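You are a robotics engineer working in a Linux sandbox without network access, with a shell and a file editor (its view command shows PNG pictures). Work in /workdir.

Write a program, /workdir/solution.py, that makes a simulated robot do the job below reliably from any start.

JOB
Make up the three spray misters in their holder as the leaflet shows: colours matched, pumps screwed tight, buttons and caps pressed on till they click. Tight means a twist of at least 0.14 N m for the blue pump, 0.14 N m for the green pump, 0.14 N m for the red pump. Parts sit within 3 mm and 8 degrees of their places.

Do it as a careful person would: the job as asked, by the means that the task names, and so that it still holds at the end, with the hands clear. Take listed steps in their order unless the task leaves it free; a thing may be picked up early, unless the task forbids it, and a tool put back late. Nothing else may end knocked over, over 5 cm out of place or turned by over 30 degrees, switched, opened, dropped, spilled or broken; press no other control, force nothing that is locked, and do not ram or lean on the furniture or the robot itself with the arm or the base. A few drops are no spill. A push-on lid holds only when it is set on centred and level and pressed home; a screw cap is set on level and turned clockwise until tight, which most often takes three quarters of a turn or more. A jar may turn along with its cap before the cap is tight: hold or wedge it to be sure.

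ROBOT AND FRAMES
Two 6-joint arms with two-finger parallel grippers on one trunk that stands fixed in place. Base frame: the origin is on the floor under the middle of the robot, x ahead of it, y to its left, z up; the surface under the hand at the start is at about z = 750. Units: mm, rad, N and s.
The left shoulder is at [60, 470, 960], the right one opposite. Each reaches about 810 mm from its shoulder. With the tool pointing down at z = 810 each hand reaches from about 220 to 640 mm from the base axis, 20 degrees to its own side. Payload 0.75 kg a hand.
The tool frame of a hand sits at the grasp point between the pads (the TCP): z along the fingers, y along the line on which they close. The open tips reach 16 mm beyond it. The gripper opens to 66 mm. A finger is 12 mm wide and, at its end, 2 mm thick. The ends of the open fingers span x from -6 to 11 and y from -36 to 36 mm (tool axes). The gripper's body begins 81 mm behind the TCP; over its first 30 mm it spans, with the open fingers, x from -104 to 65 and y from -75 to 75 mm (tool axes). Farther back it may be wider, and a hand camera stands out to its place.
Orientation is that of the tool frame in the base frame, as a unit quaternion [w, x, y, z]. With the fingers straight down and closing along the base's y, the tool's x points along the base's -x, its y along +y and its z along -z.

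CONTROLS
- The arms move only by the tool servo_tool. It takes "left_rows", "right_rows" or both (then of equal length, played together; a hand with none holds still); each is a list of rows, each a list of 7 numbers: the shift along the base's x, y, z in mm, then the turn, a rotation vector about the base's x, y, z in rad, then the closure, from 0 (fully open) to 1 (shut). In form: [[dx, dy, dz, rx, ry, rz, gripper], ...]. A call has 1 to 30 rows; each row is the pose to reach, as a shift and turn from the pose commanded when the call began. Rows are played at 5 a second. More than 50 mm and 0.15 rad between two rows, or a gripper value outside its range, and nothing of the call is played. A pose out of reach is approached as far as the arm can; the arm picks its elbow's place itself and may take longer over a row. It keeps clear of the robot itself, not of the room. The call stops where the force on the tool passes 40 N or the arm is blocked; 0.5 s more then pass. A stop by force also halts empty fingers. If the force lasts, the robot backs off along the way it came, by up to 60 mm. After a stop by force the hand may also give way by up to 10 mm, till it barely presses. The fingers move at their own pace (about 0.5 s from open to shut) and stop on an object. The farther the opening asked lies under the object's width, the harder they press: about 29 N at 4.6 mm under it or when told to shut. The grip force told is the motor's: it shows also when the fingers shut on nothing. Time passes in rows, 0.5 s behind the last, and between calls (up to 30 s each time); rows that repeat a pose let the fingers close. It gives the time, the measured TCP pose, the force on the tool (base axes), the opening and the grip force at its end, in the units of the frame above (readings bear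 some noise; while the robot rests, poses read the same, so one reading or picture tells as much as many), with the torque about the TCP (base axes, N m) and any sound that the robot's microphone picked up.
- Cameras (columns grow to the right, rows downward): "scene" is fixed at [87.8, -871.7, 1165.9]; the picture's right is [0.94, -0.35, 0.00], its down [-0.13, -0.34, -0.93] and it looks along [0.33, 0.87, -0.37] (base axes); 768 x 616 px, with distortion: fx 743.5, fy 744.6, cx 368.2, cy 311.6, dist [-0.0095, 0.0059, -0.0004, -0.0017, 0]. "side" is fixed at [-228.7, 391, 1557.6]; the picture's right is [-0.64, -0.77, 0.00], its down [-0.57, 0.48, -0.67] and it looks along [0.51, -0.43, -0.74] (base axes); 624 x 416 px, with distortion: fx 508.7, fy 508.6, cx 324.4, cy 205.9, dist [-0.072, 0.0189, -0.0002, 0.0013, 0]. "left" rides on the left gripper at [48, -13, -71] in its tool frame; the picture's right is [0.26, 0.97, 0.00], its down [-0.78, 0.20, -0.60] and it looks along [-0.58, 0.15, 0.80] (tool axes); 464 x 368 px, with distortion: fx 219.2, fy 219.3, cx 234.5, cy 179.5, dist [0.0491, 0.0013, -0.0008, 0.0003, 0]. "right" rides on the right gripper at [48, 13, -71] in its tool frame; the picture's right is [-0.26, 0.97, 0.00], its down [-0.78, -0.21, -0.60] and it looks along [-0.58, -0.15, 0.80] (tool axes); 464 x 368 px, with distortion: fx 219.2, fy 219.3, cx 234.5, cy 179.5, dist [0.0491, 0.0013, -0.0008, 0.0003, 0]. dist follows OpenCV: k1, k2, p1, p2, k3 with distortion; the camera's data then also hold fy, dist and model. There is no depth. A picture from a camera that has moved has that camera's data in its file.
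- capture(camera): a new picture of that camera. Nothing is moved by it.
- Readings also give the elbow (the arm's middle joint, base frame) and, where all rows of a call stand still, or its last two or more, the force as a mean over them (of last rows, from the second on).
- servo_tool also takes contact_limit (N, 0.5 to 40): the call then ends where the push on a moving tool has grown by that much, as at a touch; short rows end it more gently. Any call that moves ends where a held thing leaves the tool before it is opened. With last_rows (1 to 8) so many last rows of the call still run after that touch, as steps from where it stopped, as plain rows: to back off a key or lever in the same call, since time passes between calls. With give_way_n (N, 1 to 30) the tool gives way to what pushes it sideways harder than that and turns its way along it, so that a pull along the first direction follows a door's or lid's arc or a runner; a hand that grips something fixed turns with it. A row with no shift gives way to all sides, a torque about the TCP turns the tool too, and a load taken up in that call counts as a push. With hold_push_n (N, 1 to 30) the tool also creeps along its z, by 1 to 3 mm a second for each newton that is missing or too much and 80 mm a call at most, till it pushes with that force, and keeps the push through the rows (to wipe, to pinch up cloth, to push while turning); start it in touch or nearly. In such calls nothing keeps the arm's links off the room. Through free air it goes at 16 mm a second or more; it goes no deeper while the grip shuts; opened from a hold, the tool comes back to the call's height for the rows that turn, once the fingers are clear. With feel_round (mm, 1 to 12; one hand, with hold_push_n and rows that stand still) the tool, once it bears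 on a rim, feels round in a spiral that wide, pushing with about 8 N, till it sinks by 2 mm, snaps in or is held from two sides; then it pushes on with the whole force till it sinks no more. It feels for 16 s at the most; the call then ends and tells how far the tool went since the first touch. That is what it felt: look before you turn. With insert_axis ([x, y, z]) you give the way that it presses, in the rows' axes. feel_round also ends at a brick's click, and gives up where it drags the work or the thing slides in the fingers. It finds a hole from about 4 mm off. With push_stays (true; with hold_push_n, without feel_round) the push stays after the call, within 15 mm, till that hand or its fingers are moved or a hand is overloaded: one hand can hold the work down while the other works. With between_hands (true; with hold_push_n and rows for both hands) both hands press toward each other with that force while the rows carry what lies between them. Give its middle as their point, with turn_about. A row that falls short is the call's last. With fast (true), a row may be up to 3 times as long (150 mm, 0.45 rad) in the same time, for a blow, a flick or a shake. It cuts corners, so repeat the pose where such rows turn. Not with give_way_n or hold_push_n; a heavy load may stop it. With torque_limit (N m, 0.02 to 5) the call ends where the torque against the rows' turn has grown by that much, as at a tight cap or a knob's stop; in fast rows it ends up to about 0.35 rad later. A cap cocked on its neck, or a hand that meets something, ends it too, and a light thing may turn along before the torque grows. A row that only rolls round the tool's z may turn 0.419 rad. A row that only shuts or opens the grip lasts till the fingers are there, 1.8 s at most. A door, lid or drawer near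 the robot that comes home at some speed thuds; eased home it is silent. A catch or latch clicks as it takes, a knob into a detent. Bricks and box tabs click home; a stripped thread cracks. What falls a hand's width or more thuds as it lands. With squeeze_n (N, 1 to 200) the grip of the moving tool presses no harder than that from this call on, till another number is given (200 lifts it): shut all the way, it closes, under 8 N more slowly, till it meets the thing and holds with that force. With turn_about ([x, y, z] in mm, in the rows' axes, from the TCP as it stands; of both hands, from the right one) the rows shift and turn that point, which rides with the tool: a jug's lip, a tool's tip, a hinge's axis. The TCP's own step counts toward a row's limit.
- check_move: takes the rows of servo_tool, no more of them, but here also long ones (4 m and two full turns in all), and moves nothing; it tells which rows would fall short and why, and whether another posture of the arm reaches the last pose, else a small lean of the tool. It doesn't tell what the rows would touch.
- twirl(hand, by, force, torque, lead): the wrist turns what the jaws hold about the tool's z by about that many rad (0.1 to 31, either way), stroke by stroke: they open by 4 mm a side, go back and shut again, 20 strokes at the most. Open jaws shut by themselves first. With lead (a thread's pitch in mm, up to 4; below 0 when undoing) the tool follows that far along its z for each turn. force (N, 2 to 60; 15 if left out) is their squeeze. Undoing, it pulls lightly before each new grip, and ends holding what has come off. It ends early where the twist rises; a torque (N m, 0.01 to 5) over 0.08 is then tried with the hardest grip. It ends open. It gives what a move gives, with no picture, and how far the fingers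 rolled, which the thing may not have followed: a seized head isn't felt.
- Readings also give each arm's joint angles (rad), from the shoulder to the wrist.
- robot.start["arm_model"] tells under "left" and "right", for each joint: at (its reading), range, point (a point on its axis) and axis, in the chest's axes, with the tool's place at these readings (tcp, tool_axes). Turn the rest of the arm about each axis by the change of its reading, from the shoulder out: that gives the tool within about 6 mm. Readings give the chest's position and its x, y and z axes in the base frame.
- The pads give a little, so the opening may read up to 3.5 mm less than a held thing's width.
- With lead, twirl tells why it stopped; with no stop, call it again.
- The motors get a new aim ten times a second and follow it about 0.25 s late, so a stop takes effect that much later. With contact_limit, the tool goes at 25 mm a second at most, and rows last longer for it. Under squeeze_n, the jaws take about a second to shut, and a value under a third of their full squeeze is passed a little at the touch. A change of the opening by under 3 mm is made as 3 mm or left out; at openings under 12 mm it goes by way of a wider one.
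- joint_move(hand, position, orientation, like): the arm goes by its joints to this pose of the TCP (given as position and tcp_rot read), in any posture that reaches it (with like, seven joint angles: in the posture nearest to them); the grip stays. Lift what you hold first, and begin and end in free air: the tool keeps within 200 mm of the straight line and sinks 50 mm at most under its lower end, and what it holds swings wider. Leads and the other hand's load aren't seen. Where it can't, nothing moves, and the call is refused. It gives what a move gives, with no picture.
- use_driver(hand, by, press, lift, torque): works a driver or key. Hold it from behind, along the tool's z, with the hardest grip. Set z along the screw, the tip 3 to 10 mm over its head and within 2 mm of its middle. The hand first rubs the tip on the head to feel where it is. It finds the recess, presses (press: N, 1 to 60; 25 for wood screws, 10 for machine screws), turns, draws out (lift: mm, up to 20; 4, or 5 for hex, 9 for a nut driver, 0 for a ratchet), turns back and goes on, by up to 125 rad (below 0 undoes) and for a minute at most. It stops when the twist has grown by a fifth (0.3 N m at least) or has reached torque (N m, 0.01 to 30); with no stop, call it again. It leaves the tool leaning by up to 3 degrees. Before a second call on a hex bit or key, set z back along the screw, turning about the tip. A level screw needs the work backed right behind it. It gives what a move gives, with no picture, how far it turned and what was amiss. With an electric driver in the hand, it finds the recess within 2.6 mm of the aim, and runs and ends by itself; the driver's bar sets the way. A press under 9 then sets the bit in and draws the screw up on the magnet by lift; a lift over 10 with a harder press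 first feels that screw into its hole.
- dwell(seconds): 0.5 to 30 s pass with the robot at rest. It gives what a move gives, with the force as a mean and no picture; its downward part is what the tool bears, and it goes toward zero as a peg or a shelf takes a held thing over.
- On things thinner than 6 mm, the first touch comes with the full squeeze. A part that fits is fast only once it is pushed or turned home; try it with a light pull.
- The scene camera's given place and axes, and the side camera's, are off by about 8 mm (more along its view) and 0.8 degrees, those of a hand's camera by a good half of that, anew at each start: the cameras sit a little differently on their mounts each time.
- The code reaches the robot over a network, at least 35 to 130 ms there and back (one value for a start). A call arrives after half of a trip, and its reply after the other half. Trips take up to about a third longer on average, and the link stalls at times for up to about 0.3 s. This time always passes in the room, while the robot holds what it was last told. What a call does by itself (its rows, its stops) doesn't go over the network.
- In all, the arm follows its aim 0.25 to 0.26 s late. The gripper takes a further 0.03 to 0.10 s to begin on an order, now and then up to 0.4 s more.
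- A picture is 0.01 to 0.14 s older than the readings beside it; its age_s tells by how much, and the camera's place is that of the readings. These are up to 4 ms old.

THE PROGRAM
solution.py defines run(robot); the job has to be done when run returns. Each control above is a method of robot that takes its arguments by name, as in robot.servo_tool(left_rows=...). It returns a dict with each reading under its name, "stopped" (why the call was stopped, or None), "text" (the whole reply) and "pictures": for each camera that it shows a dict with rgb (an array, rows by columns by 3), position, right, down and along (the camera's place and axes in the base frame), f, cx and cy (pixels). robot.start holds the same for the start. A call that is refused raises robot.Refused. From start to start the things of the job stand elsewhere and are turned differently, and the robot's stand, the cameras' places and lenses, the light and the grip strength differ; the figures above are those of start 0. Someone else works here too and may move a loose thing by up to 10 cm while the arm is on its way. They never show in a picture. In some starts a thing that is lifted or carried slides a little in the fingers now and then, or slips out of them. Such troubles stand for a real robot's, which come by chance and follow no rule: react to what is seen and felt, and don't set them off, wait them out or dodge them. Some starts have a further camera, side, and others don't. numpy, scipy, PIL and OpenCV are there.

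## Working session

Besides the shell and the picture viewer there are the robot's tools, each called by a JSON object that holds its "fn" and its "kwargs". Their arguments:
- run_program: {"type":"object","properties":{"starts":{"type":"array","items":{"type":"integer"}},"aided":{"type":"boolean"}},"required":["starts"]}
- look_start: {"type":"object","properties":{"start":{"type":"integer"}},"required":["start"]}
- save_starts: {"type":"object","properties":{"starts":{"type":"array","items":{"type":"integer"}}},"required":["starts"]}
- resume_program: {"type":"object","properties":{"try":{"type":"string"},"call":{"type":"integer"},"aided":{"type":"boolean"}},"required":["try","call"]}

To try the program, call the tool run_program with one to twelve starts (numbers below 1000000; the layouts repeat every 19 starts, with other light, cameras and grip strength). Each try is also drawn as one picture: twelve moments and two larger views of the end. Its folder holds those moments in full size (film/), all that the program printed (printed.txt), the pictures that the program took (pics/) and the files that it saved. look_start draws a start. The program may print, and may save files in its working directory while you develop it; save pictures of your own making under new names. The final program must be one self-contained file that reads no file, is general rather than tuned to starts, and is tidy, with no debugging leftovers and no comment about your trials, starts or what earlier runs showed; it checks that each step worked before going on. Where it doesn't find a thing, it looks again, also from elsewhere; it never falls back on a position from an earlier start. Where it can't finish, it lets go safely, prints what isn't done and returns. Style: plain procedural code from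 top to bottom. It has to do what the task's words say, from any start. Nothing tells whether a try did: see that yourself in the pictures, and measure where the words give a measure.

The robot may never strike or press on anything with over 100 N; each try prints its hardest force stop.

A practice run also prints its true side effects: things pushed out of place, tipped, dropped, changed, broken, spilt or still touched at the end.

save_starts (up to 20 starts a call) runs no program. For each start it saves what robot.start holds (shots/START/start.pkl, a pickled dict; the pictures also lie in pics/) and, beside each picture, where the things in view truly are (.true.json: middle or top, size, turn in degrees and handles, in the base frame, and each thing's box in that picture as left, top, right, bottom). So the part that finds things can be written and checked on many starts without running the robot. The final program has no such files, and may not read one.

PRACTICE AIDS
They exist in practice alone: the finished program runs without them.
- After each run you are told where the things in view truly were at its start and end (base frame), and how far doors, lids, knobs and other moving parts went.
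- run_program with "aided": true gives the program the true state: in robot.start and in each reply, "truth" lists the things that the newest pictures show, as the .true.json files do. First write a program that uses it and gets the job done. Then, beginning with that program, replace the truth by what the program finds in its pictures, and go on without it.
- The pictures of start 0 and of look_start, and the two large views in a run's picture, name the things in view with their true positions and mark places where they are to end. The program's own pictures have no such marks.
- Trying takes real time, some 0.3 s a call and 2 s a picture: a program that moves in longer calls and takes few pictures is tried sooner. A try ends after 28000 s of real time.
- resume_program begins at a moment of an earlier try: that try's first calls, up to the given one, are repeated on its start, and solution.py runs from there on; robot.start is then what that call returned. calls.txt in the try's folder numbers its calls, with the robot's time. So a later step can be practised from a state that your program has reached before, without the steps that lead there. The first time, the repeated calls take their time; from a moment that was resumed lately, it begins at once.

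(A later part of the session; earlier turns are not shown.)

```bash
cd /workdir; cat src/c_vis.py; cat dev/t_drag.py dev/off.py
```

```text
# ---------------------------------------------------------------- outlines
# An outline has a row for each edge point: place, tangent, way to the duller side, picture channel, weight.

def segment(a, b, out, channel, step=4., weight=1., trim=1.5):
    along = unit(b - a)
    n = max(2, round(np.linalg.norm(b - a) / step))
    return np.c_[np.linspace(a + along * trim, b - along * trim, n), np.tile([*along, *out, channel, weight], (n, 1))]


def rectangle(middle, size, sign, channel, step=4.):
    corners = middle + np.array([(-1, -1, 0), (1, -1, 0), (1, 1, 0), (-1, 1, 0)]) * [size[0] / 2, size[1] / 2, 0]
    return [segment(a, b, sign * np.cross(unit(b - a), UP), channel, step, trim=2.5)
            for a, b in zip(corners, np.roll(corners, -1, 0))]


def arc(radius, z, angles, sign, channel, weight=1.):
    out = np.c_[np.cos(angles), np.sin(angles), 0 * angles]
    return np.c_[radius * out + z * UP, np.cross(UP, out), sign * out, np.tile([channel, weight], (len(out), 1))]


def round_about(eye, radius, count):
    """Angles round the z axis, which of them face the eye, and the two at which a drum is grazed."""
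    half = np.arccos(min(1, radius / max(np.hypot(*eye[:2]), 1e-6)))
    angles = (np.arange(count) + .5) / count * 2 * np.pi - np.pi
    return heading(eye) + angles, np.abs(angles) < half, heading(eye) + np.array([-half, half] if half > .3 else [])


def drum_outline(eye, drum, channel, count=24, foot=1., top=1., sides=1., flare=0.):
    radius, z0, z1, chamfer = drum
    angles, near, grazed = round_about(eye, radius, count)
    rim = near != (eye[2] > z1)
    steep = np.cos(angles) * eye[0] + np.sin(angles) * eye[1] - radius + eye[2] - z1 > 0
    edges = [arc(radius, z1 - chamfer, angles[rim & steep], 1, channel, top), arc(radius - chamfer, z1, angles[rim & ~steep], 1, channel, top),
             arc(radius + flare, z0, angles[near != (eye[2] < z0)], 1, channel, foot)]
    for angle in grazed if z1 - z0 > 4 else []:
        out = np.array([np.cos(angle), np.sin(angle), 0])
        edges.append(segment((radius + flare) * out + z0 * UP, radius * out + (z1 - chamfer) * UP, out, channel, 3., sides))
    return edges


def holder_outline(eye):
    top, edges = HOLDER_SIZE[2], []
    for colour, x in POCKET_X.items():
        edges += rectangle([x, POCKET_Y, top], POCKET_SIZE, -1, GREY) + rectangle([x, LABEL_Y, top + .5], LABEL_SIZE, 1, colour)
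    return edges + [e for e in rectangle((top - .5) * UP, HOLDER_SIZE, -1, GREY, 6.) if (e[0, :3] - eye) @ e[0, 6:9] < 0]


def sleeve_outline(eye, colour):
    half, edges = np.array([*BOTTLE_HALF, 0]), [np.zeros((0, 11))]
    for corner in (1, 1, 0), (-1, 1, 0), (-1, -1, 0), (1, -1, 0):
        middle = (half - BOTTLE_CORNER) * corner
        for angle in round_about(eye - middle, BOTTLE_CORNER, 1)[2]:
            out = np.array([np.cos(angle), np.sin(angle), 0])
            if min((out * corner)[:2]) > 0:
                foot = middle + BOTTLE_CORNER * out
                edges.append(segment(foot + SLEEVE[0] * UP, foot + SLEEVE[1] * UP, out, colour, 6., trim=5.))
    for out in np.vstack([np.eye(3)[:2], -np.eye(3)[:2]]):
        face, along = out * half, np.cross(UP, out) * (half - BOTTLE_CORNER)
        if (eye - face) @ out > 8:
            edges += [segment(face - along + z * UP, face + along + z * UP, way * UP, colour, 3., trim=0.)
                      for z, way in zip(SLEEVE, (-1, 1))]
    return edges


def outline(kind, colour, eye, lifted=False):
    """The edges of a thing as seen from this point of its own frame. Off its dark tray, a white part may be the duller side."""
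    drums, white = DRUMS.get(kind), EITHER if lifted else GREY
    if kind == 'holder':
        edges = holder_outline(eye)
    elif kind == 'bottle':
        edges = drum_outline(eye, drums[0], GREY, foot=0, top=.3, sides=0) + (sleeve_outline(eye, colour) if colour in COLOURS else [])
    elif kind == 'ring':
        angles, near, _ = round_about(eye, BORE[kind], 24)
        edges = drum_outline(eye, drums[0], colour, 32) \
            + [arc(BORE[kind], drums[0][2], angles[near], -1, colour), arc(BORE[kind], 2.4, angles[~near], -1, colour)]
    elif kind == 'tube':
        edges = drum_outline(eye, drums[0], white, foot=0, top=0, sides=.3 * lifted) + drum_outline(eye, drums[1], white, foot=0, top=0, sides=.5) \
            + [arc(drums[2][0], drums[2][2], round_about(eye, 0, 24)[0], 1, white if eye[2] > 300 else EITHER, .5)]
    elif kind == 'pump':
        edges = drum_outline(eye, drums[0], colour, 32) + drum_outline(eye, drums[1], colour, foot=0) \
            + drum_outline(eye, drums[2], white, 8, foot=0, top=.5, sides=1.)
    elif kind == 'cap':
        angles, near, _ = round_about(eye, drums[0][0], 24)
        edges = drum_outline(eye, drums[0], white, foot=1. if lifted else .3, sides=1. if lifted else .5, flare=.7) \
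            + [arc(drums[0][0], drums[0][2], angles[near], 1, GREY, .7)]
    else:
        edges = drum_outline(eye, drums[0], white)
    if kind in ('bottle', 'tube'):
        edges.append(arc(BORE[kind], drums[-1][2], round_about(eye, 0, 24)[0], -1, GREY))
    edges = np.vstack(edges)
    return edges[edges[:, 10] > 0]


def solids(kind):
    """What a thing hides, as (radius or half sizes, foot, top)."""
    if kind == 'holder':
        return [((HOLDER_SIZE[0] / 2, HOLDER_SIZE[1] / 2), 0., HOLDER_SIZE[2])]
    if kind == 'rack':
        return [((85., 12.), 0., 95.)]
    if kind == 'bottle':
        return [(BOTTLE_HALF, 0., 86.), (12., 86., 120.)]
    return [(radius - chamfer / 2, foot, top - chamfer / 2) for radius, foot, top, chamfer in DRUMS[kind]]


def hidden(solid, eye, points, grow):
    size, z0, z1 = solid
    ray = points - eye
    ray[np.abs(ray) < 1e-9] = 1e-9
    slabs = [(2, z0, z1)] + ([] if np.isscalar(size) else [(k, -size[k], size[k]) for k in (0, 1)])
    spans = [np.sort([(low - grow - eye[k]) / ray[:, k], (high + grow - eye[k]) / ray[:, k]], 0) for k, low, high in slabs]
    if np.isscalar(size):
        a, b = ray[:, 0] ** 2 + ray[:, 1] ** 2, ray[:, :2] @ eye[:2]
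        root = np.sqrt(np.maximum(b * b - a * (eye[:2] @ eye[:2] - (size + grow) ** 2), 0))
        spans.append([(-b - root) / a, (-b + root) / a])
    enter, leave = np.max(spans, 0)[0], np.min(spans, 0)[1]
    return (enter < leave) & (leave > 0) & (enter < 1)


# ---------------------------------------------------------------- pictures

# A bright side spills over its edge by so many pixels.
GLARE = .14


def pixels(lens, points):
    depth = np.maximum(points[..., 2], 1.)
    x, y = np.clip(points[..., 0] / depth, -2, 2), np.clip(points[..., 1] / depth, -2, 2)
    k1, k2, p1, p2, k3 = map(float, lens['dist'])
    r2 = x * x + y * y
    scale = 1 + r2 * (k1 + r2 * (k2 + r2 * k3))
    return np.stack([lens['f'] * (x * scale + 2 * p1 * x * y + p2 * (r2 + 2 * x * x)) + lens['cx'],
                     lens['fy'] * (y * scale + p1 * (r2 + 2 * y * y) + 2 * p2 * x * y) + lens['cy']], -1)


def sample(image, at):
    at = at.astype(np.float32)
    return cv2.remap(image, at[..., 0], at[..., 1], cv2.INTER_LINEAR, borderMode=cv2.BORDER_REPLICATE)


def channels(rgb):
    """Redness, greenness, blueness and brightness, with the brightest surfaces taken as white."""
    image = rgb.astype(np.float32)
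    spots = cv2.blur(image, (5, 5))[::4, ::4].reshape(-1, 3)
    image *= 200 / np.maximum(np.median(spots[spots.min(1) >= np.percentile(spots.min(1), 90)], 0), 1)
    grey = image.mean(2, keepdims=True)
    return cv2.GaussianBlur(np.concatenate([1.5 * (image - grey), grey], 2), (0, 0), .7)


def blind_spots(hand):
    """The picture's border and what the fingers cover."""
    mask = np.ones(hand.lens['rgb'].shape[:2], np.uint8)
    mask[1:-1, 1:-1] = 0
    face = np.vstack([np.linspace(TIP_A + EDGE_A * 60, TIP_A, 8), np.linspace(TIP_B, TIP_B + EDGE_B * 90, 10)]) + [0, hand.gap / 2, 0]
    for side in -1, 1:
        at = pixels(hand.lens, apply(inv(hand.mount), face * [1, side, 1]))
        far = at[0] + unit(at[0] - at[1]) * 400
        cv2.fillPoly(mask, [np.vstack([at, [at[-1, 0], 900], [far[0], 900], far]).round().astype(np.int32)], 1)
    return cv2.dilate(mask, np.ones((7, 7), np.uint8)).astype(np.float32)


def take_picture(world, hand):
    rgb = listen(world, world.robot.capture(camera=hand.name))['pictures'][hand.name]['rgb']
    return Record(hand=hand, rgb=rgb, image=channels(rgb), blind=blind_spots(hand))


def camera_of(hand):
    return place_of(hand) @ hand.mount


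def in_picture(lens, seen, edges):
    """Where the edges fall, their normals there, and how many pixels they move per mm in the camera's axes."""
    points = apply(seen, edges[:, :3])
    at = pixels(lens, points)
    slope = np.stack([pixels(lens, points + step) - at for step in .01 * np.eye(3)], -1) / .01
    normal = unit(np.einsum('nij,nj->ni', slope, edges[:, 3:6] @ seen[:3, :3].T))[:, ::-1] * [1, -1]
    gain = np.einsum('ni,nij->nj', normal, slope)
    sign = np.sign(np.einsum('nj,nj->n', gain, edges[:, 6:9] @ seen[:3, :3].T))[:, None]
    return at, normal * sign, gain * sign


def find_edges(image, at, normal, channel, reach):
    """How far along its normal each edge is found, and how clearly."""
    steps = np.arange(-reach - 1.5, reach + 1.51, .5)
    rows = np.arange(len(at))
    line = at[:, None] + normal[:, None] * steps[:, None]
    across = (normal[:, ::-1] * [1, -1])[:, None]
    profile = sum(sample(image, line + across * k)[rows, :, np.minimum(channel, GREY).astype(int)] for k in (-1, 0, 1)) / 3
    fall = (profile[:, :-4] - profile[:, 4:]) / 2
    fall = np.where(channel[:, None] == EITHER, np.abs(fall), fall)
    peak = (fall[:, 1:-1] >= fall[:, :-2]) & (fall[:, 1:-1] > fall[:, 2:])
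    score = peak * np.sqrt(np.maximum(fall[:, 1:-1], 0)) * np.exp(-.5 * (steps[3:-3] / reach) ** 2)
    best = score.argmax(1) + 1
    a, b, c = fall[rows, best - 1], fall[rows, best], fall[rows, best + 1]
    found = (score.max(1) > 0) & (b > 2)
    return found * (steps[2:-2][best] + .25 * (a - c) / np.minimum(a - 2 * b + c, -1e-6) - GLARE * (channel != EITHER)), found * b * b / (b * b + 25)


def fit_mount(hand, pictures):
    """Finds where the camera sits on the hand, from the open fingers against the brightest of these pictures."""
    grey = np.percentile([rgb.mean(2) for rgb in pictures], 85, axis=0).astype(np.float32)
    image = cv2.merge([cv2.GaussianBlur(grey, (0, 0), .8)] * 4)
    edges = []
    for side in -1, 1:
        a, b = (TIP_A + [0, OPEN / 2, 0]) * [1, side, 1], (TIP_B + [0, OPEN / 2, 0]) * [1, side, 1]
        edges += [segment(a, a + 40 * EDGE_A * [1, side, 1], [0, -side, 0], GREY, 2.5, trim=2.), segment(a, b, -UP, GREY, 2.5, trim=2.5),
                  segment(b, b + 62 * EDGE_B * [1, side, 1], [0, side, 0], GREY, 3., trim=3.)]
    edges = np.vstack(edges)
    normal = in_picture(hand.lens, inv(hand.mount), edges)[1]
    shifts = np.mgrid[-9:9.1:.75, -9:9.1:.75, -16:16.1:1.].reshape(3, -1).T
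    at = pixels(hand.lens, apply(inv(hand.mount), edges[:, :3]) - shifts[:, None])
    soft = cv2.GaussianBlur(np.log(np.clip(grey, 30, 160)), (0, 0), 2)
    mount = hand.mount @ pose(shifts[(sample(soft, at - normal) - sample(soft, at + normal)).sum(1).argmax()])
    prior = np.diag(1 / np.r_[[4.] * 3, [.005] * 3] ** 2)
    for reach in 5, 4, 3, 2, 2, 2:
        at, normal, gain = in_picture(hand.lens, inv(mount), edges)
        miss, clear = find_edges(image, at, normal, edges[:, 9], reach)
        gain = gain @ mount[:3, :3].T
        J = -np.c_[gain, np.cross(edges[:, :3] - mount[:3, 3], gain)]
        weight = clear * (at[:, 1] < len(grey) - 5) / (1 + (5 * miss / reach) ** 2) / .5 ** 2
        mount = nudged(mount, np.linalg.solve(J.T * weight @ J + prior, J.T * weight @ miss + prior @ between(mount, hand.mount)))
    hand.mount = mount


exec(open('/workdir/dev/off.py').read())
DEV.log=sys.stdout
ims=[]
for d in sys.argv[1:]:
    w=restore(Fake(0),f'/workdir/runs/{d}/ck_survey.pkl'); t=time.time()
    if not hasattr(w,'trays'): w.trays={k:np.mean(v,0) for k,v in w.homes.items() if v}; w.first_place=holder_place(w)
    room,edge=free_table(w)
    im=cv2.merge([np.clip(128+room*4,0,255).astype('uint8')]*3); im[...,2][room<0]=160
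    im=cv2.resize(im,None,fx=3,fy=3,interpolation=cv2.INTER_NEAREST)
    for cost,col in (cost_for_work,(0,160,0)),(cost_for_leaving,(255,0,0)):
      for it in range(5):
        c=cost(w,holder_place(w)[None])[0]
        way=plan_way(w,cost) if c>=100 else []
        hold=plan_hold(w,way) if len(way) else None
        print(d,cost.__name__,holder_place(w)*[1,1,57.3],round(c),len(way),hold and (hold[0].name,hold[1][:3,3],hold[3]),'edge',edge,round(time.time()-t,1),[np.linalg.norm(pockets_at(holder_place(w)[None])[0]-h.shoulder[:2],axis=1).round().tolist() for h in w.hands])
        if not hold: break
        for p in [way[0],*way[:hold[3]][:0:-4]]:
            P=apply(holder_pose(p),[[-155,-50,0],[155,-50,0],[155,50,0],[-155,50,0]])
            if cost is cost_for_work or (p==way[hold[3]-1]).all(): cv2.polylines(im,[(((P[:,:2]-GRID[0,0,:2])/5+.5)*3)[:,::-1].round().astype('int32')],True,col,1)
        w.holder.T=holder_pose(way[hold[3]-1])
    ims.append(np.ascontiguousarray(im[::-1,::-1])); cv2.putText(ims[-1],d,(5,15),0,.5,(0,255,255))
while len(ims)%3: ims.append(ims[0]*0)
cv2.imwrite('/workdir/v/a.png',np.vstack([np.hstack(ims[i:i+3]) for i in range(0,len(ims),3)]))
import pickle,sys,glob
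src=''.join(open(f).read() for f in sorted(glob.glob('/workdir/src/[a-z]_*.py')))+open('/workdir/dev/common.py').read()
exec(src)
class Fake:
    Refused=Exception
    def __init__(s,i): s.start=pickle.load(open(f'/workdir/shots/{i}/start.pkl','rb'))
```

```bash
cd /workdir; ls runs | tail -30; for s in 20 21 22 24 25 26 31 33 34 38 46 51; do echo "== $s"; grep -e SETBACK -e STOPPED runs/019_start$s/log.txt | grep -v torque | cut -c1-170 | head -20; tail -1 runs/019_start$s/log.txt | cut -c1-60; done
```

```text
013_start9
014_start10
014_start13
015_start10
015_start13
015_start8
016_start10
017_start1
017_start12
017_start14
017_start15
017_start19
017_start2
017_start27
017_start3
017_start32
017_start7
018_start19
019_start20
019_start21
019_start22
019_start24
019_start25
019_start26
019_start31
019_start33
019_start34
019_start38
019_start46
019_start51
== 20
[780] SETBACK red pump it is not to be seen on its seat
[822] SETBACK red pump it is not where it was
[865] SETBACK red pump it is not to be found
[902] SETBACK red pump it is not where it was
[945] SETBACK red pump it is not to be found
[989] SETBACK red pump it is not to be found
[1033] SETBACK red pump it is not to be found
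[1033] SETBACK red pump it is not to be found
== 21
[1249] SEATED cap 0.4 0.9 ([471.0, -114.0, 902.0], -74.0, 0,
== 22
[83] SETBACK holder it has been moved
[111] SETBACK blue bottle it is out of reach
[113] SETBACK blue bottle it is out of reach
[115] SETBACK blue bottle it is out of reach
[117] SETBACK blue bottle it is out of reach
[119] SETBACK blue bottle it is out of reach
[121] SETBACK blue bottle it is out of reach
[123] SETBACK blue bottle it is out of reach
[123] SETBACK blue bottle it is out of reach
== 24
[1025] STOPPED servo_tool stopped in row 1 (right hand): the force on the tool passed its limit at 40 N (the readings are from after the stop); the commanded pose is now 
[1025] SETBACK blue button stopped in row 1 (right hand): the force on the tool passed its limit at 40 N (the readings are from after the stop); the commanded pose is now
[1296] CHECKPOINT return
== 25
[1381] CHECKPOINT return
== 26
[334] SETBACK green bottle it does not go onto its seat
[353] SETBACK green bottle its seat is out of reach with this grip
[1627] HOLDER [ 437.  -118.6  -79.7] ([429.0, -110.0, 767.0]
== 31
[1410] HOLDER [371.5 -27.6  67.7] ([373.0, -29.0, 767.0], 68
== 33
[46] SETBACK holder the arm has fallen short
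[350] SETBACK red ring it is not where it was
[824] SETBACK blue pump no hand reaches it upright
[826] SETBACK blue pump no hand reaches it upright
[828] SETBACK blue pump no hand reaches it upright
[830] SETBACK blue pump no hand reaches it upright
[832] SETBACK blue pump no hand reaches it upright
[834] SETBACK blue pump no hand reaches it upright
[836] SETBACK blue pump no hand reaches it upright
[836] SETBACK blue pump no hand reaches it upright
== 34
[875] SETBACK blue pump no hand reaches it upright
[877] SETBACK blue pump no hand reaches it upright
[879] SETBACK blue pump no hand reaches it upright
[881] SETBACK blue pump no hand reaches it upright
[883] SETBACK blue pump no hand reaches it upright
[885] SETBACK blue pump no hand reaches it upright
[887] SETBACK blue pump no hand reaches it upright
[887] SETBACK blue pump no hand reaches it upright
== 38
[1212] SEATED cap 0.4 1.6 ([339.0, -23.0, 902.0], -49.0, 0, 
== 46
[531] SETBACK red tube it is out of reach
[533] SETBACK red tube it is out of reach
[535] SETBACK red tube it is out of reach
[537] SETBACK red tube it is out of reach
[539] SETBACK red tube it is out of reach
[541] SETBACK red tube it is out of reach
[543] SETBACK red tube it is out of reach
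[543] SETBACK red tube it is out of reach
== 51
[46] SETBACK holder the arm has fallen short
[91] SETBACK red bottle the arm has fallen short
[302] SETBACK green ring it is not where it was
[480] SETBACK green tube the arm has fallen short
[512] SETBACK green tube its seat is out of reach with this grip
[586] STOPPED servo_tool stopped in row 3 (right hand): the held thing left the tool; the commanded pose is now the measured one | t: 666.0 stopped in row 3 (right hand):
[586] SETBACK red tube stopped in row 3 (right hand): the held thing left the tool; the commanded pose is now the measured one
[867] SETBACK green pump the arm has fallen short
[1044] SETBACK blue button it has been moved
[1052] SETBACK blue button the arm has fallen short
[1516] HOLDER [ 351.2   34.1 -125. ] ([349.0, 28.0, 767.0], 
```

```bash
cd /workdir; grep -h -e TWISTS runs/019_start*/log.txt | cut -c1-120 | head -60; cat dev/ed.py; cat /tmp/z2.py
```

```text
[712] TWISTS [20. 23. 32. 24. 26.]
[848] TWISTS [14. 24. 24. 28. 26.]
[967] TWISTS [20. 27. 26.]
[745] TWISTS [ 1. 20. 24. 25. 25.]
[868] TWISTS [16. 18. 23. 25. 24. 34.]
[1005] TWISTS [26. 45.]
[856] TWISTS [ 9. 25. 25.]
[996] TWISTS [13. 27. 25.]
[1115] TWISTS [15. 21. 25. 29.]
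[1087] TWISTS [18. 20. 23. 26. 29.]
[1211] TWISTS [10. 24. 26. 30.]
[1332] TWISTS [ 9. 24. 23. 32. 57.]
[773] TWISTS [10. 19. 21. 18. 13. 17. 24. 26. 27.]
[891] TWISTS [24. 24. 21. 28. 42.]
[1008] TWISTS [27. 39.]
[697] TWISTS [14. 26. 27.]
[824] TWISTS [10. 26. 26.]
[706] TWISTS [ 1. 18. 23. 24. 26. 26.]
[813] TWISTS [14. 18. 24. 21. 27. 29.]
[930] TWISTS [ 8. 25. 32.]
[769] TWISTS [ 8. 26. 30.]
[910] TWISTS [10. 26. 30.]
[1030] TWISTS [13. 24. 28. 25.]
def sub(f,a,b,c=1):
    f='/workdir/'+f; s=open(f).read(); assert a in s,(f,a); open(f,'w').write(s.replace(a,b,c))
def block(f,a,b,new):
    f='/workdir/'+f; s=open(f).read(); i=s.index(a); j=s.index(b,i+1) if b else len(s); open(f,'w').write(s[:i]+new+s[j:])
exec(open('/workdir/dev/replay.py').read())
ims=[]
for a in sys.argv[1:]:
    r,n=a.split(':'); run='/workdir/runs/'+r; f=pics_of(run)[int(n)]
    im=cv2.imread(f); right='right' in f
    cx=232; cy=130
    c=im[cy-50:cy+50,cx-50:cx+50]
    c=(255*np.clip(c/np.percentile(c,99.5),0,1)**.9).astype('uint8')
    c=cv2.resize(c,None,fx=4,fy=4,interpolation=cv2.INTER_CUBIC); cv2.putText(c,a,(5,15),0,.5,(0,255,0),1); ims.append(c)
while len(ims)%4: ims.append(0*ims[0])
cv2.imwrite('/tmp/m.png',np.vstack([np.hstack(ims[i:i+4]) for i in range(0,len(ims),4)]))
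```

```bash
cd /workdir; for s in 20 22 24 25 26 31 33 34 46 51; do echo "== $s"; grep -e DRAG -e HOLDER -e TEXT runs/019_start$s/log.txt | awk -F'[][]' '$2<400' | cut -c1-210 | head -24; done
```

```text
== 20
[22] DRAG left [440.4  23.4 102.1] [370.4 -26.6 119.3] 8 8 [369.7   0. ] [-3.  37.8 36. ]
[39] DRAGGING 25.0 [440.2  22.4 101.8] to [420.4  23.4 102.1] [-5.   8.1  2.5] [ 1.1 -4.3 -1. ] 0.7486631016042781 ([434.0, 24.0, 767.0], 102.0, 0, [750.0, 784.0])
[41] DRAGGING 25.1 [436.   25.4 102.1] to [420.4  23.4 102.1] [ 12.3 -11.8   1.1] [-13.9  -6.8  -0.1] 0.75 ([430.0, 27.0, 767.0], 102.0, 0, [750.0, 784.0])
[43] DRAGGING 25.1 [426.6  30.3 102.4] to [410.4  13.4 102.1] [10.7 -7.1  0.3] [-20.5 -12.6   1.3] 0.6721311475409836 ([421.0, 32.0, 767.0], 103.0, 0, [750.0, 784.0])
[45] DRAGGING 25.1 [416.   29.7 104.4] to [400.4   3.4 102.1] [-0.1 13.3  1.8] [-27.4 -26.3   2.9] 0.6776859504132231 ([410.0, 31.0, 767.0], 105.0, 0, [750.0, 784.0])
[49] HOLDER [408.5  25.4 104.1] ([402.0, 27.0, 767.0], 104.0, 0, [750.0, 784.0])
[49] DRAG left [408.5  25.4 104.1] [358.5 -24.6 115.6] 6 6 [106.1   0. ] [-3.  37.8 36. ]
[66] DRAGGING 25.0 [408.1  26.1 104.2] to [388.5   5.4 104.1] [ 1.4 -2.8  4.7] [ 1.8 -3.4 -0.1] 0.7606382978723404 ([402.0, 27.0, 767.0], 104.0, 0, [750.0, 784.0])
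[68] DRAGGING 25.0 [407.8  26.  104.2] to [388.5   5.4 104.1] [-5.2 18.3  6.6] [-17.8 -23.5   0.7] 0.675 ([402.0, 27.0, 767.0], 104.0, 0, [750.0, 784.0])
[72] HOLDER [405.   25.1 104.7] ([399.0, 26.0, 767.0], 105.0, 0, [750.0, 784.0])
== 22
[22] DRAG right [ 490.7 -109.5   34.4] [ 370.7 -139.5   85.9] 13 13 [781.5   0. ] [ 3.  37.8 36. ]
[39] DRAGGING 25.2 [ 490.6 -109.4   34.4] to [ 470.7 -109.5   34.4] [-3.4 -3.3  3.3] [3.9 1.4 0.8] 0.8181818181818182 ([486.0, -103.0, 767.0], 35.0, 0, [750.0, 784.0])
[41] DRAGGING 25.2 [ 483.9 -113.9   34.7] to [ 460.7 -109.5   34.4] [14.  11.   0.4] [-8.6  6.3  3.8] 0.7886178861788617 ([480.0, -108.0, 767.0], 36.0, 0, [750.0, 784.0])
[43] DRAGGING 25.2 [ 467.2 -118.5   34.4] to [ 450.7 -109.5   40.1] [14.   8.1 -2.2] [-15.2  14.5   6.8] 0.7398373983739838 ([463.0, -113.0, 767.0], 35.0, 0, [750.0, 784.0])
[45] DRAGGING 25.2 [ 453.2 -118.4   36.1] to [ 440.7 -109.5   45.8] [13.1  5.3 -3. ] [-20.   21.2  10.1] 0.7950819672131147 ([449.0, -113.0, 767.0], 37.0, 0, [750.0, 784.0])
[49] HOLDER [ 450.3 -116.4   36.5] ([446.0, -111.0, 767.0], 37.0, 0, [750.0, 784.0])
[49] DRAG right [ 450.3 -116.4   36.5] [ 370.3 -136.4   82.3] 9 9 [637.5   0. ] [ 3.  37.8 36. ]
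[66] DRAGGING 25.2 [ 450.7 -115.8   36.3] to [ 430.3 -116.4   47.9] [2.4 2.2 8.5] [ 0.1  2.1 -1. ] 0.8342245989304813 ([446.0, -111.0, 767.0], 37.0, 0, [750.0, 784.0])
[68] DRAGGING 25.5 [ 439.1 -122.6   40.7] to [ 420.3 -116.4   53.7] [12.   9.6 -0.1] [-10.8   5.8   1.1] 0.746031746031746 ([434.0, -118.0, 767.0], 42.0, 0, [750.0, 784.0])
[74] HOLDER [ 420.2 -124.2   47.7] ([416.0, -120.0, 767.0], 49.0, 0, [750.0, 784.0])
[74] DRAG right [ 420.2 -124.2   47.7] [ 370.2 -134.2   82.1] 7 7 [489.3   0. ] [ 3.  37.8 36. ]
[85] DRAG right [ 419.7 -125.    47.7] [ 369.7 -135.    82.1] 7 7 [487.   0.] [ 3.  37.8 36. ]
[87] DRAG right [489.6 -89.3  47.6] [389.6 -69.3  99.1] 11 11 [762.5   0. ] [ 3.  37.8 36. ]
[103] DRAGGING 25.2 [489.9 -88.8  47.5] to [469.6 -79.3  59. ] [-5.8 -6.1  3.7] [2.1 3.8 1.2] 0.8186528497409327 ([485.0, -83.0, 767.0], 48.0, 0, [750.0, 784.0])
[105] DRAGGING 25.9 [484.  -90.6  49.7] to [469.6 -79.3  59. ] [13.4  9.9  1.4] [-14.5  11.5   2.7] 0.7007874015748031 ([479.0, -85.0, 767.0], 50.0, 0, [750.0, 784.0])
[107] DRAGGING 27.4 [475.9 -89.9  52.7] to [459.6 -79.3  64.8] [11.4  4.9 -0.7] [-22.4  18.8   4.6] 0.7327586206896551 ([470.0, -85.0, 767.0], 53.0, 0, [750.0, 784.0])
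[111] HOLDER [472.6 -88.9  53.2] ([467.0, -84.0, 767.0], 54.0, 0, [750.0, 784.0])
== 24
[22] DRAG right [ 336.6  -60.8 -127.3] [ 316.6  -60.8 -115.8] 3 3 [172.6   0. ] [-3.  37.8 36. ]
[40] DRAGGING 25.1 [ 335.9  -61.1 -127.4] to [ 316.6  -60.8 -115.8] [-3.5 -4.   5.5] [ 3.2  3.4 -1.8] 0.8421052631578947 ([336.0, -64.0, 767.0], -128.0, 0, [750.0, 784.0])
[46] HOLDER [ 334.3  -62.5 -127.3] ([335.0, -64.0, 767.0], -128.0, 0, [750.0, 784.0])
[46] DRAG right [ 334.3  -62.5 -127.3] [ 314.3  -52.5 -121.6] 3 3 [171.   0.] [-3.  37.8 36. ]
[64] DRAGGING 25.1 [ 334.4  -62.5 -127.3] to [ 314.3  -52.5 -121.6] [-2.6 -3.6  2.9] [ 3.1  2.9 -3.1] 0.8345323741007195 ([335.0, -64.0, 767.0], -128.0, 0, [750.0, 784.0])
[66] DRAGGING 25.1 [ 334.4  -62.4 -127.3] to [ 314.3  -52.5 -121.6] [ 5.3 -0.7  4.4] [-15.1  16.1  -0.1] 0.8105263157894737 ([336.0, -64.0, 767.0], -128.0, 0, [750.0, 784.0])
[68] DRAGGING 25.4 [ 304.8  -47.6 -119.2] to [ 314.3  -52.5 -121.6] [ 4.1 -0.2 -1.7] [-6.8  8.9  2.7] 0.78125 ([306.0, -48.0, 767.0], -120.0, 0, [750.0, 784.0])
[70] DRAGGING 25.4 [ 304.8  -47.9 -119.3] to [ 314.3  -52.5 -121.6] [ 1.3  3.3 -2.9] [2.  3.  5.6] 0.7684210526315789 ([306.0, -48.0, 767.0], -120.0, 0, [750.0, 784.0])
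[72] DRAGGING 25.1 [ 304.9  -47.6 -119.4] to [ 314.3  -52.5 -121.6] [ 1.6  7.9 -2.7] [10.8 -2.9  8.5] 0.7291666666666666 ([306.0, -48.0, 767.0], -120.0, 0, [750.0, 784.0])
[74] DRAGGING 25.1 [ 305.4  -48.3 -119.5] to [ 314.3  -52.5 -121.6] [ 0.8 10.1 -5.4] [19.1 -8.5 11.2] 0.7628865979381443 ([307.0, -49.0, 767.0], -120.0, 0, [750.0, 784.0])
[76] DRAGGING 25.1 [ 313.1  -54.4 -121.8] to [ 314.3  -52.5 -121.6] [-1.3  6.2 -6.2] [20.3 -6.9 14.1] 0.8 ([315.0, -55.0, 767.0], -122.0, 0, [750.0, 784.0])
[80] HOLDER [ 315.6  -56.1 -122.1] ([317.0, -57.0, 767.0], -123.0, 0, [750.0, 784.0])
== 25
[22] DRAG right [ 399.8  -68.8 -101.4] [369.8 -68.8 -84.2] 4 4 [198.1   0. ] [-3.  37.8 36. ]
[40] DRAGGING 24.9 [ 399.8  -68.9 -101.5] to [379.8 -68.8 -89.9] [-5.5 -5.4  1.9] [3.8 2.4 0.4] 0.8533333333333334 ([396.0, -73.0, 767.0], -102.0, 0, [750.0, 784.0])
[42] DRAGGING 25.8 [ 399.2  -71.  -101.4] to [379.8 -68.8 -89.9] [ 9.4  6.6 -0.4] [-15.   11.2   1.6] 0.7948717948717948 ([396.0, -73.0, 767.0], -101.0, 0, [750.0, 784.0])
[44] DRAGGING 27.8 [387.8 -73.6 -97. ] to [369.8 -68.8 -84.2] [12.9  6.1  1.9] [-22.8  18.3   3.1] 0.7868852459016393 ([384.0, -73.0, 767.0], -97.0, 0, [750.0, 784.0])
[48] HOLDER [379.6 -73.2 -96.7] ([377.0, -73.0, 767.0], -97.0, 0, [750.0, 784.0])
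== 26
[22] DRAG right [ 459.2 -112.2  -84.8] [ 409.2 -132.2  -67.7] 6 6 [318.2   0. ] [-3.  37.8 36. ]
[39] DRAGGING 25.2 [ 459.2 -112.5  -84.8] to [ 439.2 -112.2  -84.8] [-8.6 -7.3  1.6] [4.3 2.3 1.3] 0.7096774193548387 ([454.0, -107.0, 767.0], -84.0, 0, [750.0, 784.0])
[41] DRAGGING 25.2 [ 451.5 -115.4  -86.8] to [ 429.2 -112.2  -79.1] [13.5 10.7  2.1] [-7.6  6.9  2.3] 0.7604166666666666 ([446.0, -111.0, 767.0], -86.0, 0, [750.0, 784.0])
[43] DRAGGING 25.2 [ 436.9 -120.3  -84.6] to [ 419.2 -122.2  -73.4] [12.9  6.  -1. ] [-16.7  16.8   3.9] 0.7582417582417582 ([432.0, -115.0, 767.0], -84.0, 0, [750.0, 784.0])
[45] DRAGGING 25.5 [ 418.7 -124.7  -77. ] to [ 409.2 -132.2  -67.7] [ 6.6  0.7 -1.9] [-17.6  20.    5.5] 0.8 ([414.0, -119.0, 767.0], -77.0, 0, [750.0, 784.0])
[51] HOLDER [ 399.5 -129.4  -69.7] ([395.0, -125.0, 767.0], -69.0, 0, [750.0, 784.0])
== 31
[22] DRAG right [457.8  -8.5  71.8] [327.8 -58.5  71.8] 14 14 [434.9   0. ] [-97.   37.8  36. ]
[39] DRAGGING 25.0 [457.2  -8.7  71.8] to [437.8  -8.5  71.8] [-2.4 -3.2  5.5] [ 2.2  4.9 -1.4] 0.85 ([457.0, -7.0, 767.0], 72.0, 0, [750.0, 784.0])
[41] DRAGGING 25.0 [452.2 -10.2  70.2] to [427.8  -8.5  71.8] [13.  11.2 -1.4] [-10.2   5.    0.2] 0.8597285067873304 ([452.0, -9.0, 767.0], 71.0, 0, [750.0, 784.0])
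[43] DRAGGING 25.0 [436.7 -16.3  68.9] to [417.8  -8.5  71.8] [12.7  8.3 -2.7] [-15.8   8.7   2.1] 0.8910891089108911 ([437.0, -16.0, 767.0], 70.0, 0, [750.0, 784.0])
[45] DRAGGING 25.0 [423.7 -18.3  68.8] to [407.8  -8.5  71.8] [12.4  6.5 -2.6] [-18.4  14.6   4.3] 0.8587570621468926 ([424.0, -18.0, 767.0], 69.0, 0, [750.0, 784.0])
[47] DRAGGING 25.6 [413.8 -17.   68.5] to [397.8  -8.5  71.8] [11.9  5.  -3.4] [-20.7  19.1   6.6] 0.8662790697674418 ([415.0, -18.0, 767.0], 69.0, 0, [750.0, 784.0])
[51] HOLDER [408.9 -14.9  66.6] ([410.0, -16.0, 767.0], 67.0, 0, [750.0, 784.0])
[51] DRAG right [408.9 -14.9  66.6] [338.9 -64.9  72.4] 8 8 [228.3   0. ] [ 3.  37.8 36. ]
[67] DRAGGING 25.0 [408.5 -15.5  66.7] to [388.9 -14.9  66.6] [-5.3 -7.9  2. ] [1.4 6.8 1.5] 0.7643979057591623 ([410.0, -16.0, 767.0], 67.0, 0, [750.0, 784.0])
[69] DRAGGING 25.0 [405.9 -16.7  66.6] to [388.9 -14.9  66.6] [12.6 14.4 -0.5] [-15.3   8.9   3.5] 0.746031746031746 ([407.0, -17.0, 767.0], 67.0, 0, [750.0, 784.0])
[71] DRAGGING 25.0 [397.3 -20.6  66. ] to [378.9 -24.9  66.6] [10.2  5.7 -1.5] [-24.1  13.5   5.5] 0.768 ([398.0, -21.0, 767.0], 67.0, 0, [750.0, 784.0])
[73] DRAGGING 25.0 [374.4 -26.1  65.9] to [358.9 -44.9  66.6] [11.9 11.7 -2.2] [-19.9  13.3   7.9] 0.76 ([376.0, -27.0, 767.0], 66.0, 0, [750.0, 784.0])
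[75] DRAGGING 25.0 [348.8 -39.4  68.2] to [338.9 -64.9  72.4] [ 8.8 11.8 -5.7] [-8.6  8.6 10. ] 0.7698412698412699 ([351.0, -40.0, 767.0], 69.0, 0, [750.0, 784.0])
[77] DRAGGING 25.0 [329.  -61.   72.5] to [338.9 -64.9  72.4] [ 6.3 11.9 -6.1] [ 1.8  5.2 11.1] 0.7380952380952381 ([331.0, -62.0, 767.0], 73.0, 0, [750.0, 785.0])
[79] DRAGGING 25.0 [329.  -61.5  72.6] to [338.9 -64.9  72.4] [ 1.5  8.4 -7.9] [11.7  2.  13.1] 0.776 ([331.0, -62.0, 767.0], 73.0, 0, [750.0, 785.0])
[81] DRAGGING 25.0 [329.8 -62.3  72.9] to [338.9 -64.9  72.4] [-3.1  4.6 -7.6] [21.  -0.4 14.8] 0.753968253968254 ([332.0, -63.0, 767.0], 73.0, 0, [750.0, 785.0])
[83] DRAGGING 25.0 [351.5 -77.4  70.7] to [338.9 -64.9  72.4] [  1.    2.5 -11.7] [ 7.6 10.3 16.5] 0.776 ([354.0, -78.0, 767.0], 71.0, 0, [750.0, 785.0])
[85] DRAGGING 25.0 [340.7 -69.2  72.1] to [338.9 -64.9  72.4] [ -1.6  -5.4 -10.8] [ 5.2 14.6 17.9] 0.7698412698412699 ([343.0, -70.0, 767.0], 73.0, 1, [750.0, 785.0])
[89] HOLDER [339.2 -67.3  72.5] ([341.0, -68.0, 767.0], 73.0, 0, [750.0, 784.0])
== 33
[22] DRAG right [ 413.2  -99.7 -100.8] [ 393.2 -129.7  -83.6] 4 4 [266.   20.8] [-3.  37.8 36. ]
[42] DRAGGING 25.0 [ 413.  -100.1 -100.8] to [ 403.2 -119.7  -89.3] [-3.6 -3.3  3.7] [-0.2  1.6 -2.5] 0.7132352941176471 ([409.0, -101.0, 767.0], -101.0, 0, [750.0, 784.0])
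[46] TEXT servo_tool t: 67.7 right hand out of reach, approached as far as the arm can: row 1 (row 1: the arm can't take that pose from this posture; short by 0.0 mm and 0.087 rad)
[48] DRAG right [ 406.4 -111.2  -93.5] [ 396.4 -131.2  -82. ] 3 3 [203.1  18.3] [-3.  37.8 36. ]
[50] DRAG right [ 407.  -107.8 -100. ] [ 397.  -127.8  -82.8] 4 4 [236.1  28.4] [-3.  37.8 36. ]
[67] DRAGGING 25.0 [ 407.1 -107.8 -100.1] to [ 407.  -117.8  -88.6] [-3.7 -3.8  3.1] [ 2.6  7.5 -1.9] 0.688 ([403.0, -107.0, 767.0], -101.0, 0, [750.0, 784.0])
[73] HOLDER [ 407.2 -107.8 -100. ] ([403.0, -107.0, 767.0], -101.0, 0, [750.0, 784.0])
== 34
[22] DRAG left [413.5  96.5 130.5] [323.5  46.5 124.8] 11 11 [450.6  23.6] [-3.  37.8 36. ]
[39] DRAGGING 25.2 [413.6  96.1 130.5] to [393.5  96.5 130.5] [-7.1  8.6  2.7] [ 3.  -6.3  1.1] 0.7668393782383419 ([407.0, 94.0, 767.0], 131.0, 0, [750.0, 784.0])
[41] DRAGGING 25.2 [410.3  98.5 130.9] to [393.5  96.5 130.5] [ 12.7 -10.3   0.8] [-13.   -8.5   2.7] 0.765625 ([404.0, 96.0, 767.0], 131.0, 0, [750.0, 784.0])
[43] DRAGGING 25.2 [398.9 101.9 130.9] to [383.5  96.5 130.5] [11.7 -6.  -1.8] [-18.8 -12.9   4.3] 0.7538461538461538 ([393.0, 99.0, 767.0], 131.0, 0, [750.0, 784.0])
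[45] DRAGGING 25.2 [387.9 102.5 131.2] to [363.5  96.5 130.5] [12.  -3.9 -1.3] [-23.7 -17.7   6. ] 0.7615384615384615 ([382.0, 100.0, 767.0], 131.0, 0, [750.0, 784.0])
[49] HOLDER [383.8  99.9 131.3] ([378.0, 98.0, 767.0], 131.0, 0, [750.0, 784.0])
[49] DRAG left [383.8  99.9 131.3] [323.8  49.9 125.5] 7 7 [389.3  25. ] [-3.  37.8 36. ]
[66] DRAGGING 25.2 [383.7 100.3 131.1] to [363.8  89.9 131.3] [-4.8  6.4  1.4] [ 3.2 -3.8  1.2] 0.772020725388601 ([378.0, 98.0, 767.0], 131.0, 0, [750.0, 784.0])
[68] DRAGGING 25.2 [383.6 100.6 131.2] to [363.8  89.9 131.3] [ 7.7 -0.8  6.1] [-16.3 -14.4   2.3] 0.75 ([378.0, 98.0, 767.0], 131.0, 0, [750.0, 784.0])
[70] DRAGGING 25.2 [379.4  99.8 132.1] to [363.8  89.9 131.3] [14.5 -0.7  2.1] [-32.4 -22.8   3.4] 0.751937984496124 ([373.0, 97.0, 767.0], 132.0, 0, [750.0, 784.0])
[74] HOLDER [371.8  94.9 132.9] ([366.0, 93.0, 767.0], 132.0, 0, [750.0, 784.0])
[74] DRAG left [371.8  94.9 132.9] [321.8  54.9 121.4] 6 6 [372.7  31. ] [-3.  37.8 36. ]
[93] DRAGGING 25.2 [371.5  95.2 132.9] to [351.8  84.9 132.9] [-0.3 -0.5  5. ] [-0.3 -4.2 -1. ] 0.7783505154639175 ([366.0, 93.0, 767.0], 132.0, 0, [750.0, 784.0])
[95] DRAGGING 25.2 [371.4  95.5 132.9] to [351.8  84.9 132.9] [ 9.9 -1.6  3. ] [-19.7 -14.1   0.8] 0.7615384615384615 ([365.0, 93.0, 767.0], 132.0, 0, [750.0, 784.0])
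[97] DRAGGING 25.2 [355.5  90.  135.1] to [331.8  64.9 121.4] [ 8.1  0.5 -0.1] [-25.1 -17.1   2.9] 0.7578125 ([350.0, 87.0, 767.0], 135.0, 0, [750.0, 784.0])
[101] HOLDER [351.9  86.9 135.2] ([346.0, 85.0, 767.0], 134.0, 0, [750.0, 784.0])
[101] DRAG left [351.9  86.9 135.2] [321.9  46.9 123.7] 5 5 [245.7  24.5] [-3.  37.8 36. ]
[119] DRAGGING 25.2 [351.9  87.3 135. ] to [331.9  66.9 129.4] [-0.9  1.7  6.8] [ 2.  -3.1 -0.4] 0.7628865979381443 ([346.0, 85.0, 767.0], 134.0, 0, [750.0, 784.0])
[121] DRAGGING 25.2 [352.   87.7 135.1] to [331.9  66.9 129.4] [-0.4 12.2  2.9] [-20.3 -20.6   0.3] 0.7538461538461538 ([346.0, 85.0, 767.0], 134.0, 0, [750.0, 784.0])
[125] HOLDER [349.8  85.2 134.8] ([344.0, 83.0, 767.0], 134.0, 0, [750.0, 784.0])
[125] DRAG left [349.8  85.2 134.8] [319.8  55.2 123.3] 4 4 [245.   29.2] [-3.  37.8 36. ]
[144] DRAGGING 25.2 [349.8  85.5 134.7] to [329.8  65.2 123.3] [ 1.  -1.   8.3] [ 0.5 -1.9 -1.8] 0.75 ([344.0, 83.0, 767.0], 134.0, 0, [750.0, 784.0])
[146] DRAGGING 25.2 [350.   85.8 134.7] to [329.8  65.2 123.3] [3.4 5.1 6. ] [-24.1 -16.7  -0.3] 0.7265625 ([344.0, 83.0, 767.0], 134.0, 0, [750.0, 784.0])
[150] HOLDER [346.9  83.5 134.5] ([341.0, 81.0, 767.0], 134.0, 0, [750.0, 784.0])
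== 46
[22] DRAG left [497.9  47.5  -7.9] [357.9 -62.5 -93.8] 17 23 [663.1   2.4] [ 3.  37.8 36. ]
[39] DRAGGING 25.1 [497.8  47.7  -7.8] to [477.9  47.5 -19.3] [-9.3  9.   0.4] [ 4.2 -3.3  2.4] 0.856 ([489.0, 45.0, 767.0], -8.0, 0, [750.0, 784.0])
[45] HOLDER [494.7  48.5  -8.4] ([488.0, 46.0, 767.0], -9.0, 0, [750.0, 784.0])
[45] DRAG left [494.7  48.5  -8.4] [354.7 -71.5 -94.3] 17 24 [655.4   0. ] [ 3.  37.8 36. ]
[62] DRAGGING 25.1 [494.8  48.5  -8.4] to [474.7  48.5 -19.8] [-7.7  5.7  3.5] [ 5.1 -2.1  1.4] 0.8360655737704918 ([488.0, 46.0, 767.0], -9.0, 0, [750.0, 784.0])
[68] HOLDER [493.2  50.   -9.2] ([487.0, 47.0, 767.0], -9.0, 0, [750.0, 784.0])
[68] DRAG left [493.2  50.   -9.2] [363.2 -60.  -95.2] 17 23 [651.4   5.9] [ 3.  37.8 36. ]
[87] DRAGGING 25.1 [493.2  49.6  -8.7] to [473.2  50.  -20.7] [-9.2  8.8  2. ] [ 3.7 -3.4  2.7] 0.8384615384615385 ([487.0, 47.0, 767.0], -9.0, 0, [750.0, 784.0])
[93] HOLDER [489.9  52.2  -9.6] ([485.0, 49.0, 767.0], -10.0, 0, [750.0, 784.0])
[93] DRAG left [489.9  52.2  -9.6] [359.9 -67.8 -95.6] 17 24 [641.5   1.1] [ 3.  37.8 36. ]
[111] DRAGGING 25.1 [489.7  52.2  -9.6] to [469.9  52.2 -21.1] [-6.4  7.3  1.6] [ 2.6 -2.1 -0.2] 0.8015873015873016 ([485.0, 49.0, 767.0], -10.0, 0, [750.0, 784.0])
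[113] DRAGGING 25.7 [487.4  53.9 -10.3] to [469.9  52.2 -21.1] [10.2 -8.   0.6] [-7.7 -6.   1.7] 0.5714285714285714 ([483.0, 51.0, 767.0], -11.0, 0, [750.0, 784.0])
[119] HOLDER [480.1  57.7 -12.2] ([477.0, 55.0, 767.0], -13.0, 0, [750.0, 784.0])
[119] DRAG left [480.1  57.7 -12.2] [350.1 -62.3 -92.4] 17 22 [615.5   0. ] [ 3.  37.8 36. ]
[136] DRAGGING 25.1 [480.3  57.7 -12.2] to [460.1  57.7 -23.6] [-7.8  6.6  0.8] [ 5.  -2.5  2. ] 0.796875 ([477.0, 55.0, 767.0], -13.0, 0, [750.0, 784.0])
[138] DRAGGING 25.7 [477.9  59.3 -12.7] to [460.1  57.7 -23.6] [ 12.9 -12.    0.2] [-6.5 -6.5  3.2] 0.6593406593406593 ([476.0, 56.0, 767.0], -13.0, 0, [750.0, 784.0])
[144] HOLDER [472.8  61.5 -13.9] ([470.0, 59.0, 767.0], -14.0, 0, [750.0, 784.0])
[144] DRAG left [472.8  61.5 -13.9] [352.8 -68.5 -94.1] 16 22 [596.2   0. ] [ 3.  37.8 36. ]
[164] DRAGGING 25.1 [472.9  61.6 -13.9] to [452.8  61.5 -25.3] [-2.3  1.6  4.1] [ 2.5 -3.6  0.5] 0.776 ([470.0, 59.0, 767.0], -14.0, 0, [750.0, 784.0])
[166] DRAGGING 25.7 [470.3  63.3 -14.7] to [452.8  61.5 -25.3] [11.4 -9.4 -0.5] [-8.6 -7.8  2.3] 0.6043956043956044 ([468.0, 60.0, 767.0], -15.0, 0, [750.0, 784.0])
[172] HOLDER [463.8  66.  -16.2] ([461.0, 64.0, 767.0], -16.0, 0, [750.0, 784.0])
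== 51
[22] DRAG left [ 477.6   98.6 -106. ] [ 317.6   -1.4 -106. ] 21 21 [509.6  26.2] [-97.   37.8  36. ]
[38] DRAGGING 25.0 [ 477.8   98.  -106. ] to [ 457.6   98.6 -106. ] [-2.9  1.8  4. ] [ 2.7 -2.9  1. ] 0.7289719626168224 ([474.0, 96.0, 767.0], -105.0, 0, [750.0, 784.0])
[40] DRAGGING 25.0 [ 470.5  100.7 -102.9] to [ 447.6   98.6 -106. ] [14.9 -7.9  1.3] [-5.8 -7.7  3.7] 0.7777777777777778 ([466.0, 99.0, 767.0], -102.0, 0, [750.0, 784.0])
[42] DRAGGING 25.3 [ 459.4  104.5 -100.9] to [ 437.6   98.6 -106. ] [15.7 -5.8 -1.4] [-11.3 -17.5   6.4] 0.7459016393442623 ([456.0, 102.0, 767.0], -100.0, 0, [750.0, 784.0])
[44] DRAGGING 26.0 [ 446.6  105.5 -101.5] to [ 427.6   98.6 -106. ] [11.  0. -2.] [-15.2 -27.5   9.3] 0.782258064516129 ([443.0, 102.0, 767.0], -101.0, 0, [750.0, 784.0])
[46] TEXT servo_tool t: 62.9 left hand out of reach, approached as far as the arm can: row 1 (row 1: the arm can't take that pose from this posture; short by 0.0 mm and 0.122 rad)
[48] DRAG left [ 446.6  105.5 -101.5] [ 346.6  -14.5 -124.4] 12 14 [454.1  28.8] [ 3.  37.8 36. ]
[68] DRAGGING 25.0 [ 444.3  104.3 -102. ] to [ 426.6   95.5 -101.5] [-1.5  2.   4. ] [17.2 21.5 -3.6] 0.7154471544715447 ([441.0, 101.0, 767.0], -101.0, 0, [750.0, 784.0])
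[70] DRAGGING 25.0 [ 442.1  105.4 -101.3] to [ 426.6   95.5 -101.5] [16.3 -9.2  2.7] [ 2.  10.8 -0.5] 0.7263157894736842 ([439.0, 102.0, 767.0], -101.0, 0, [750.0, 784.0])
[72] DRAGGING 25.0 [ 436.7  106.4 -100.5] to [ 416.6   85.5 -107.3] [12.7 -3.  -2.4] [-7.9 -0.4  2.5] 0.7111111111111111 ([434.0, 103.0, 767.0], -100.0, 0, [750.0, 784.0])
[74] DRAGGING 25.2 [ 411.2   86.7 -104.6] to [ 396.6   65.5 -118.7] [ 2.5  4.2 -5. ] [-3.2 -2.2  5.5] 0.7272727272727273 ([408.0, 82.0, 767.0], -104.0, 0, [750.0, 784.0])
[76] DRAGGING 25.0 [ 381.9   55.  -120.4] to [ 366.6   35.5 -124.4] [-6.6 11.1 -4.9] [11.6  8.8  8. ] 0.7142857142857143 ([380.0, 52.0, 767.0], -120.0, 0, [750.0, 784.0])
[78] DRAGGING 25.0 [ 364.3   31.5 -125.5] to [ 356.6   15.5 -124.4] [-5.1  8.9 -5.7] [15.2 12.5 10.3] 0.6739130434782609 ([363.0, 28.0, 767.0], -125.0, 0, [750.0, 785.0])
[80] DRAGGING 25.0 [ 355.1   12.3 -125.4] to [ 346.6    5.5 -124.4] [-7.9 12.2 -9.7] [18.3 15.3 13. ] 0.6043956043956044 ([353.0, 9.0, 767.0], -125.0, 1, [750.0, 785.0])
[82] DRAGGING 25.0 [ 355.1   12.3 -125.4] to [ 346.6    5.5 -124.4] [ 4.2 -1.6 -4.3] [10.6  8.7 15.6] 0.6739130434782609 ([353.0, 9.0, 767.0], -125.0, 0, [750.0, 785.0])
[84] DRAGGING 25.0 [ 355.1   12.  -125.3] to [ 346.6    5.5 -124.4] [ 5.1  2.2 -5.9] [ 2.7  2.6 18.4] 0.6483516483516484 ([353.0, 9.0, 767.0], -125.0, 0, [750.0, 785.0])
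[86] DRAGGING 25.0 [ 345.8    4.1 -123.5] to [ 346.6    5.5 -124.4] [ 9.  -5.1 -5.3] [ 3.3  3.5 20.8] 0.6195652173913043 ([344.0, 1.0, 767.0], -123.0, 1, [749.0, 786.0])
[90] HOLDER [ 346.8    3.8 -123.5] ([344.0, 0.0, 767.0], -123.0, 0, [750.0, 784.0])
[91] TEXT servo_tool t: 110.0 left hand out of reach, approached as far as the arm can: row 1 (row 1: the arm is stretched; short by 9.0 mm and 0.0 rad)
```

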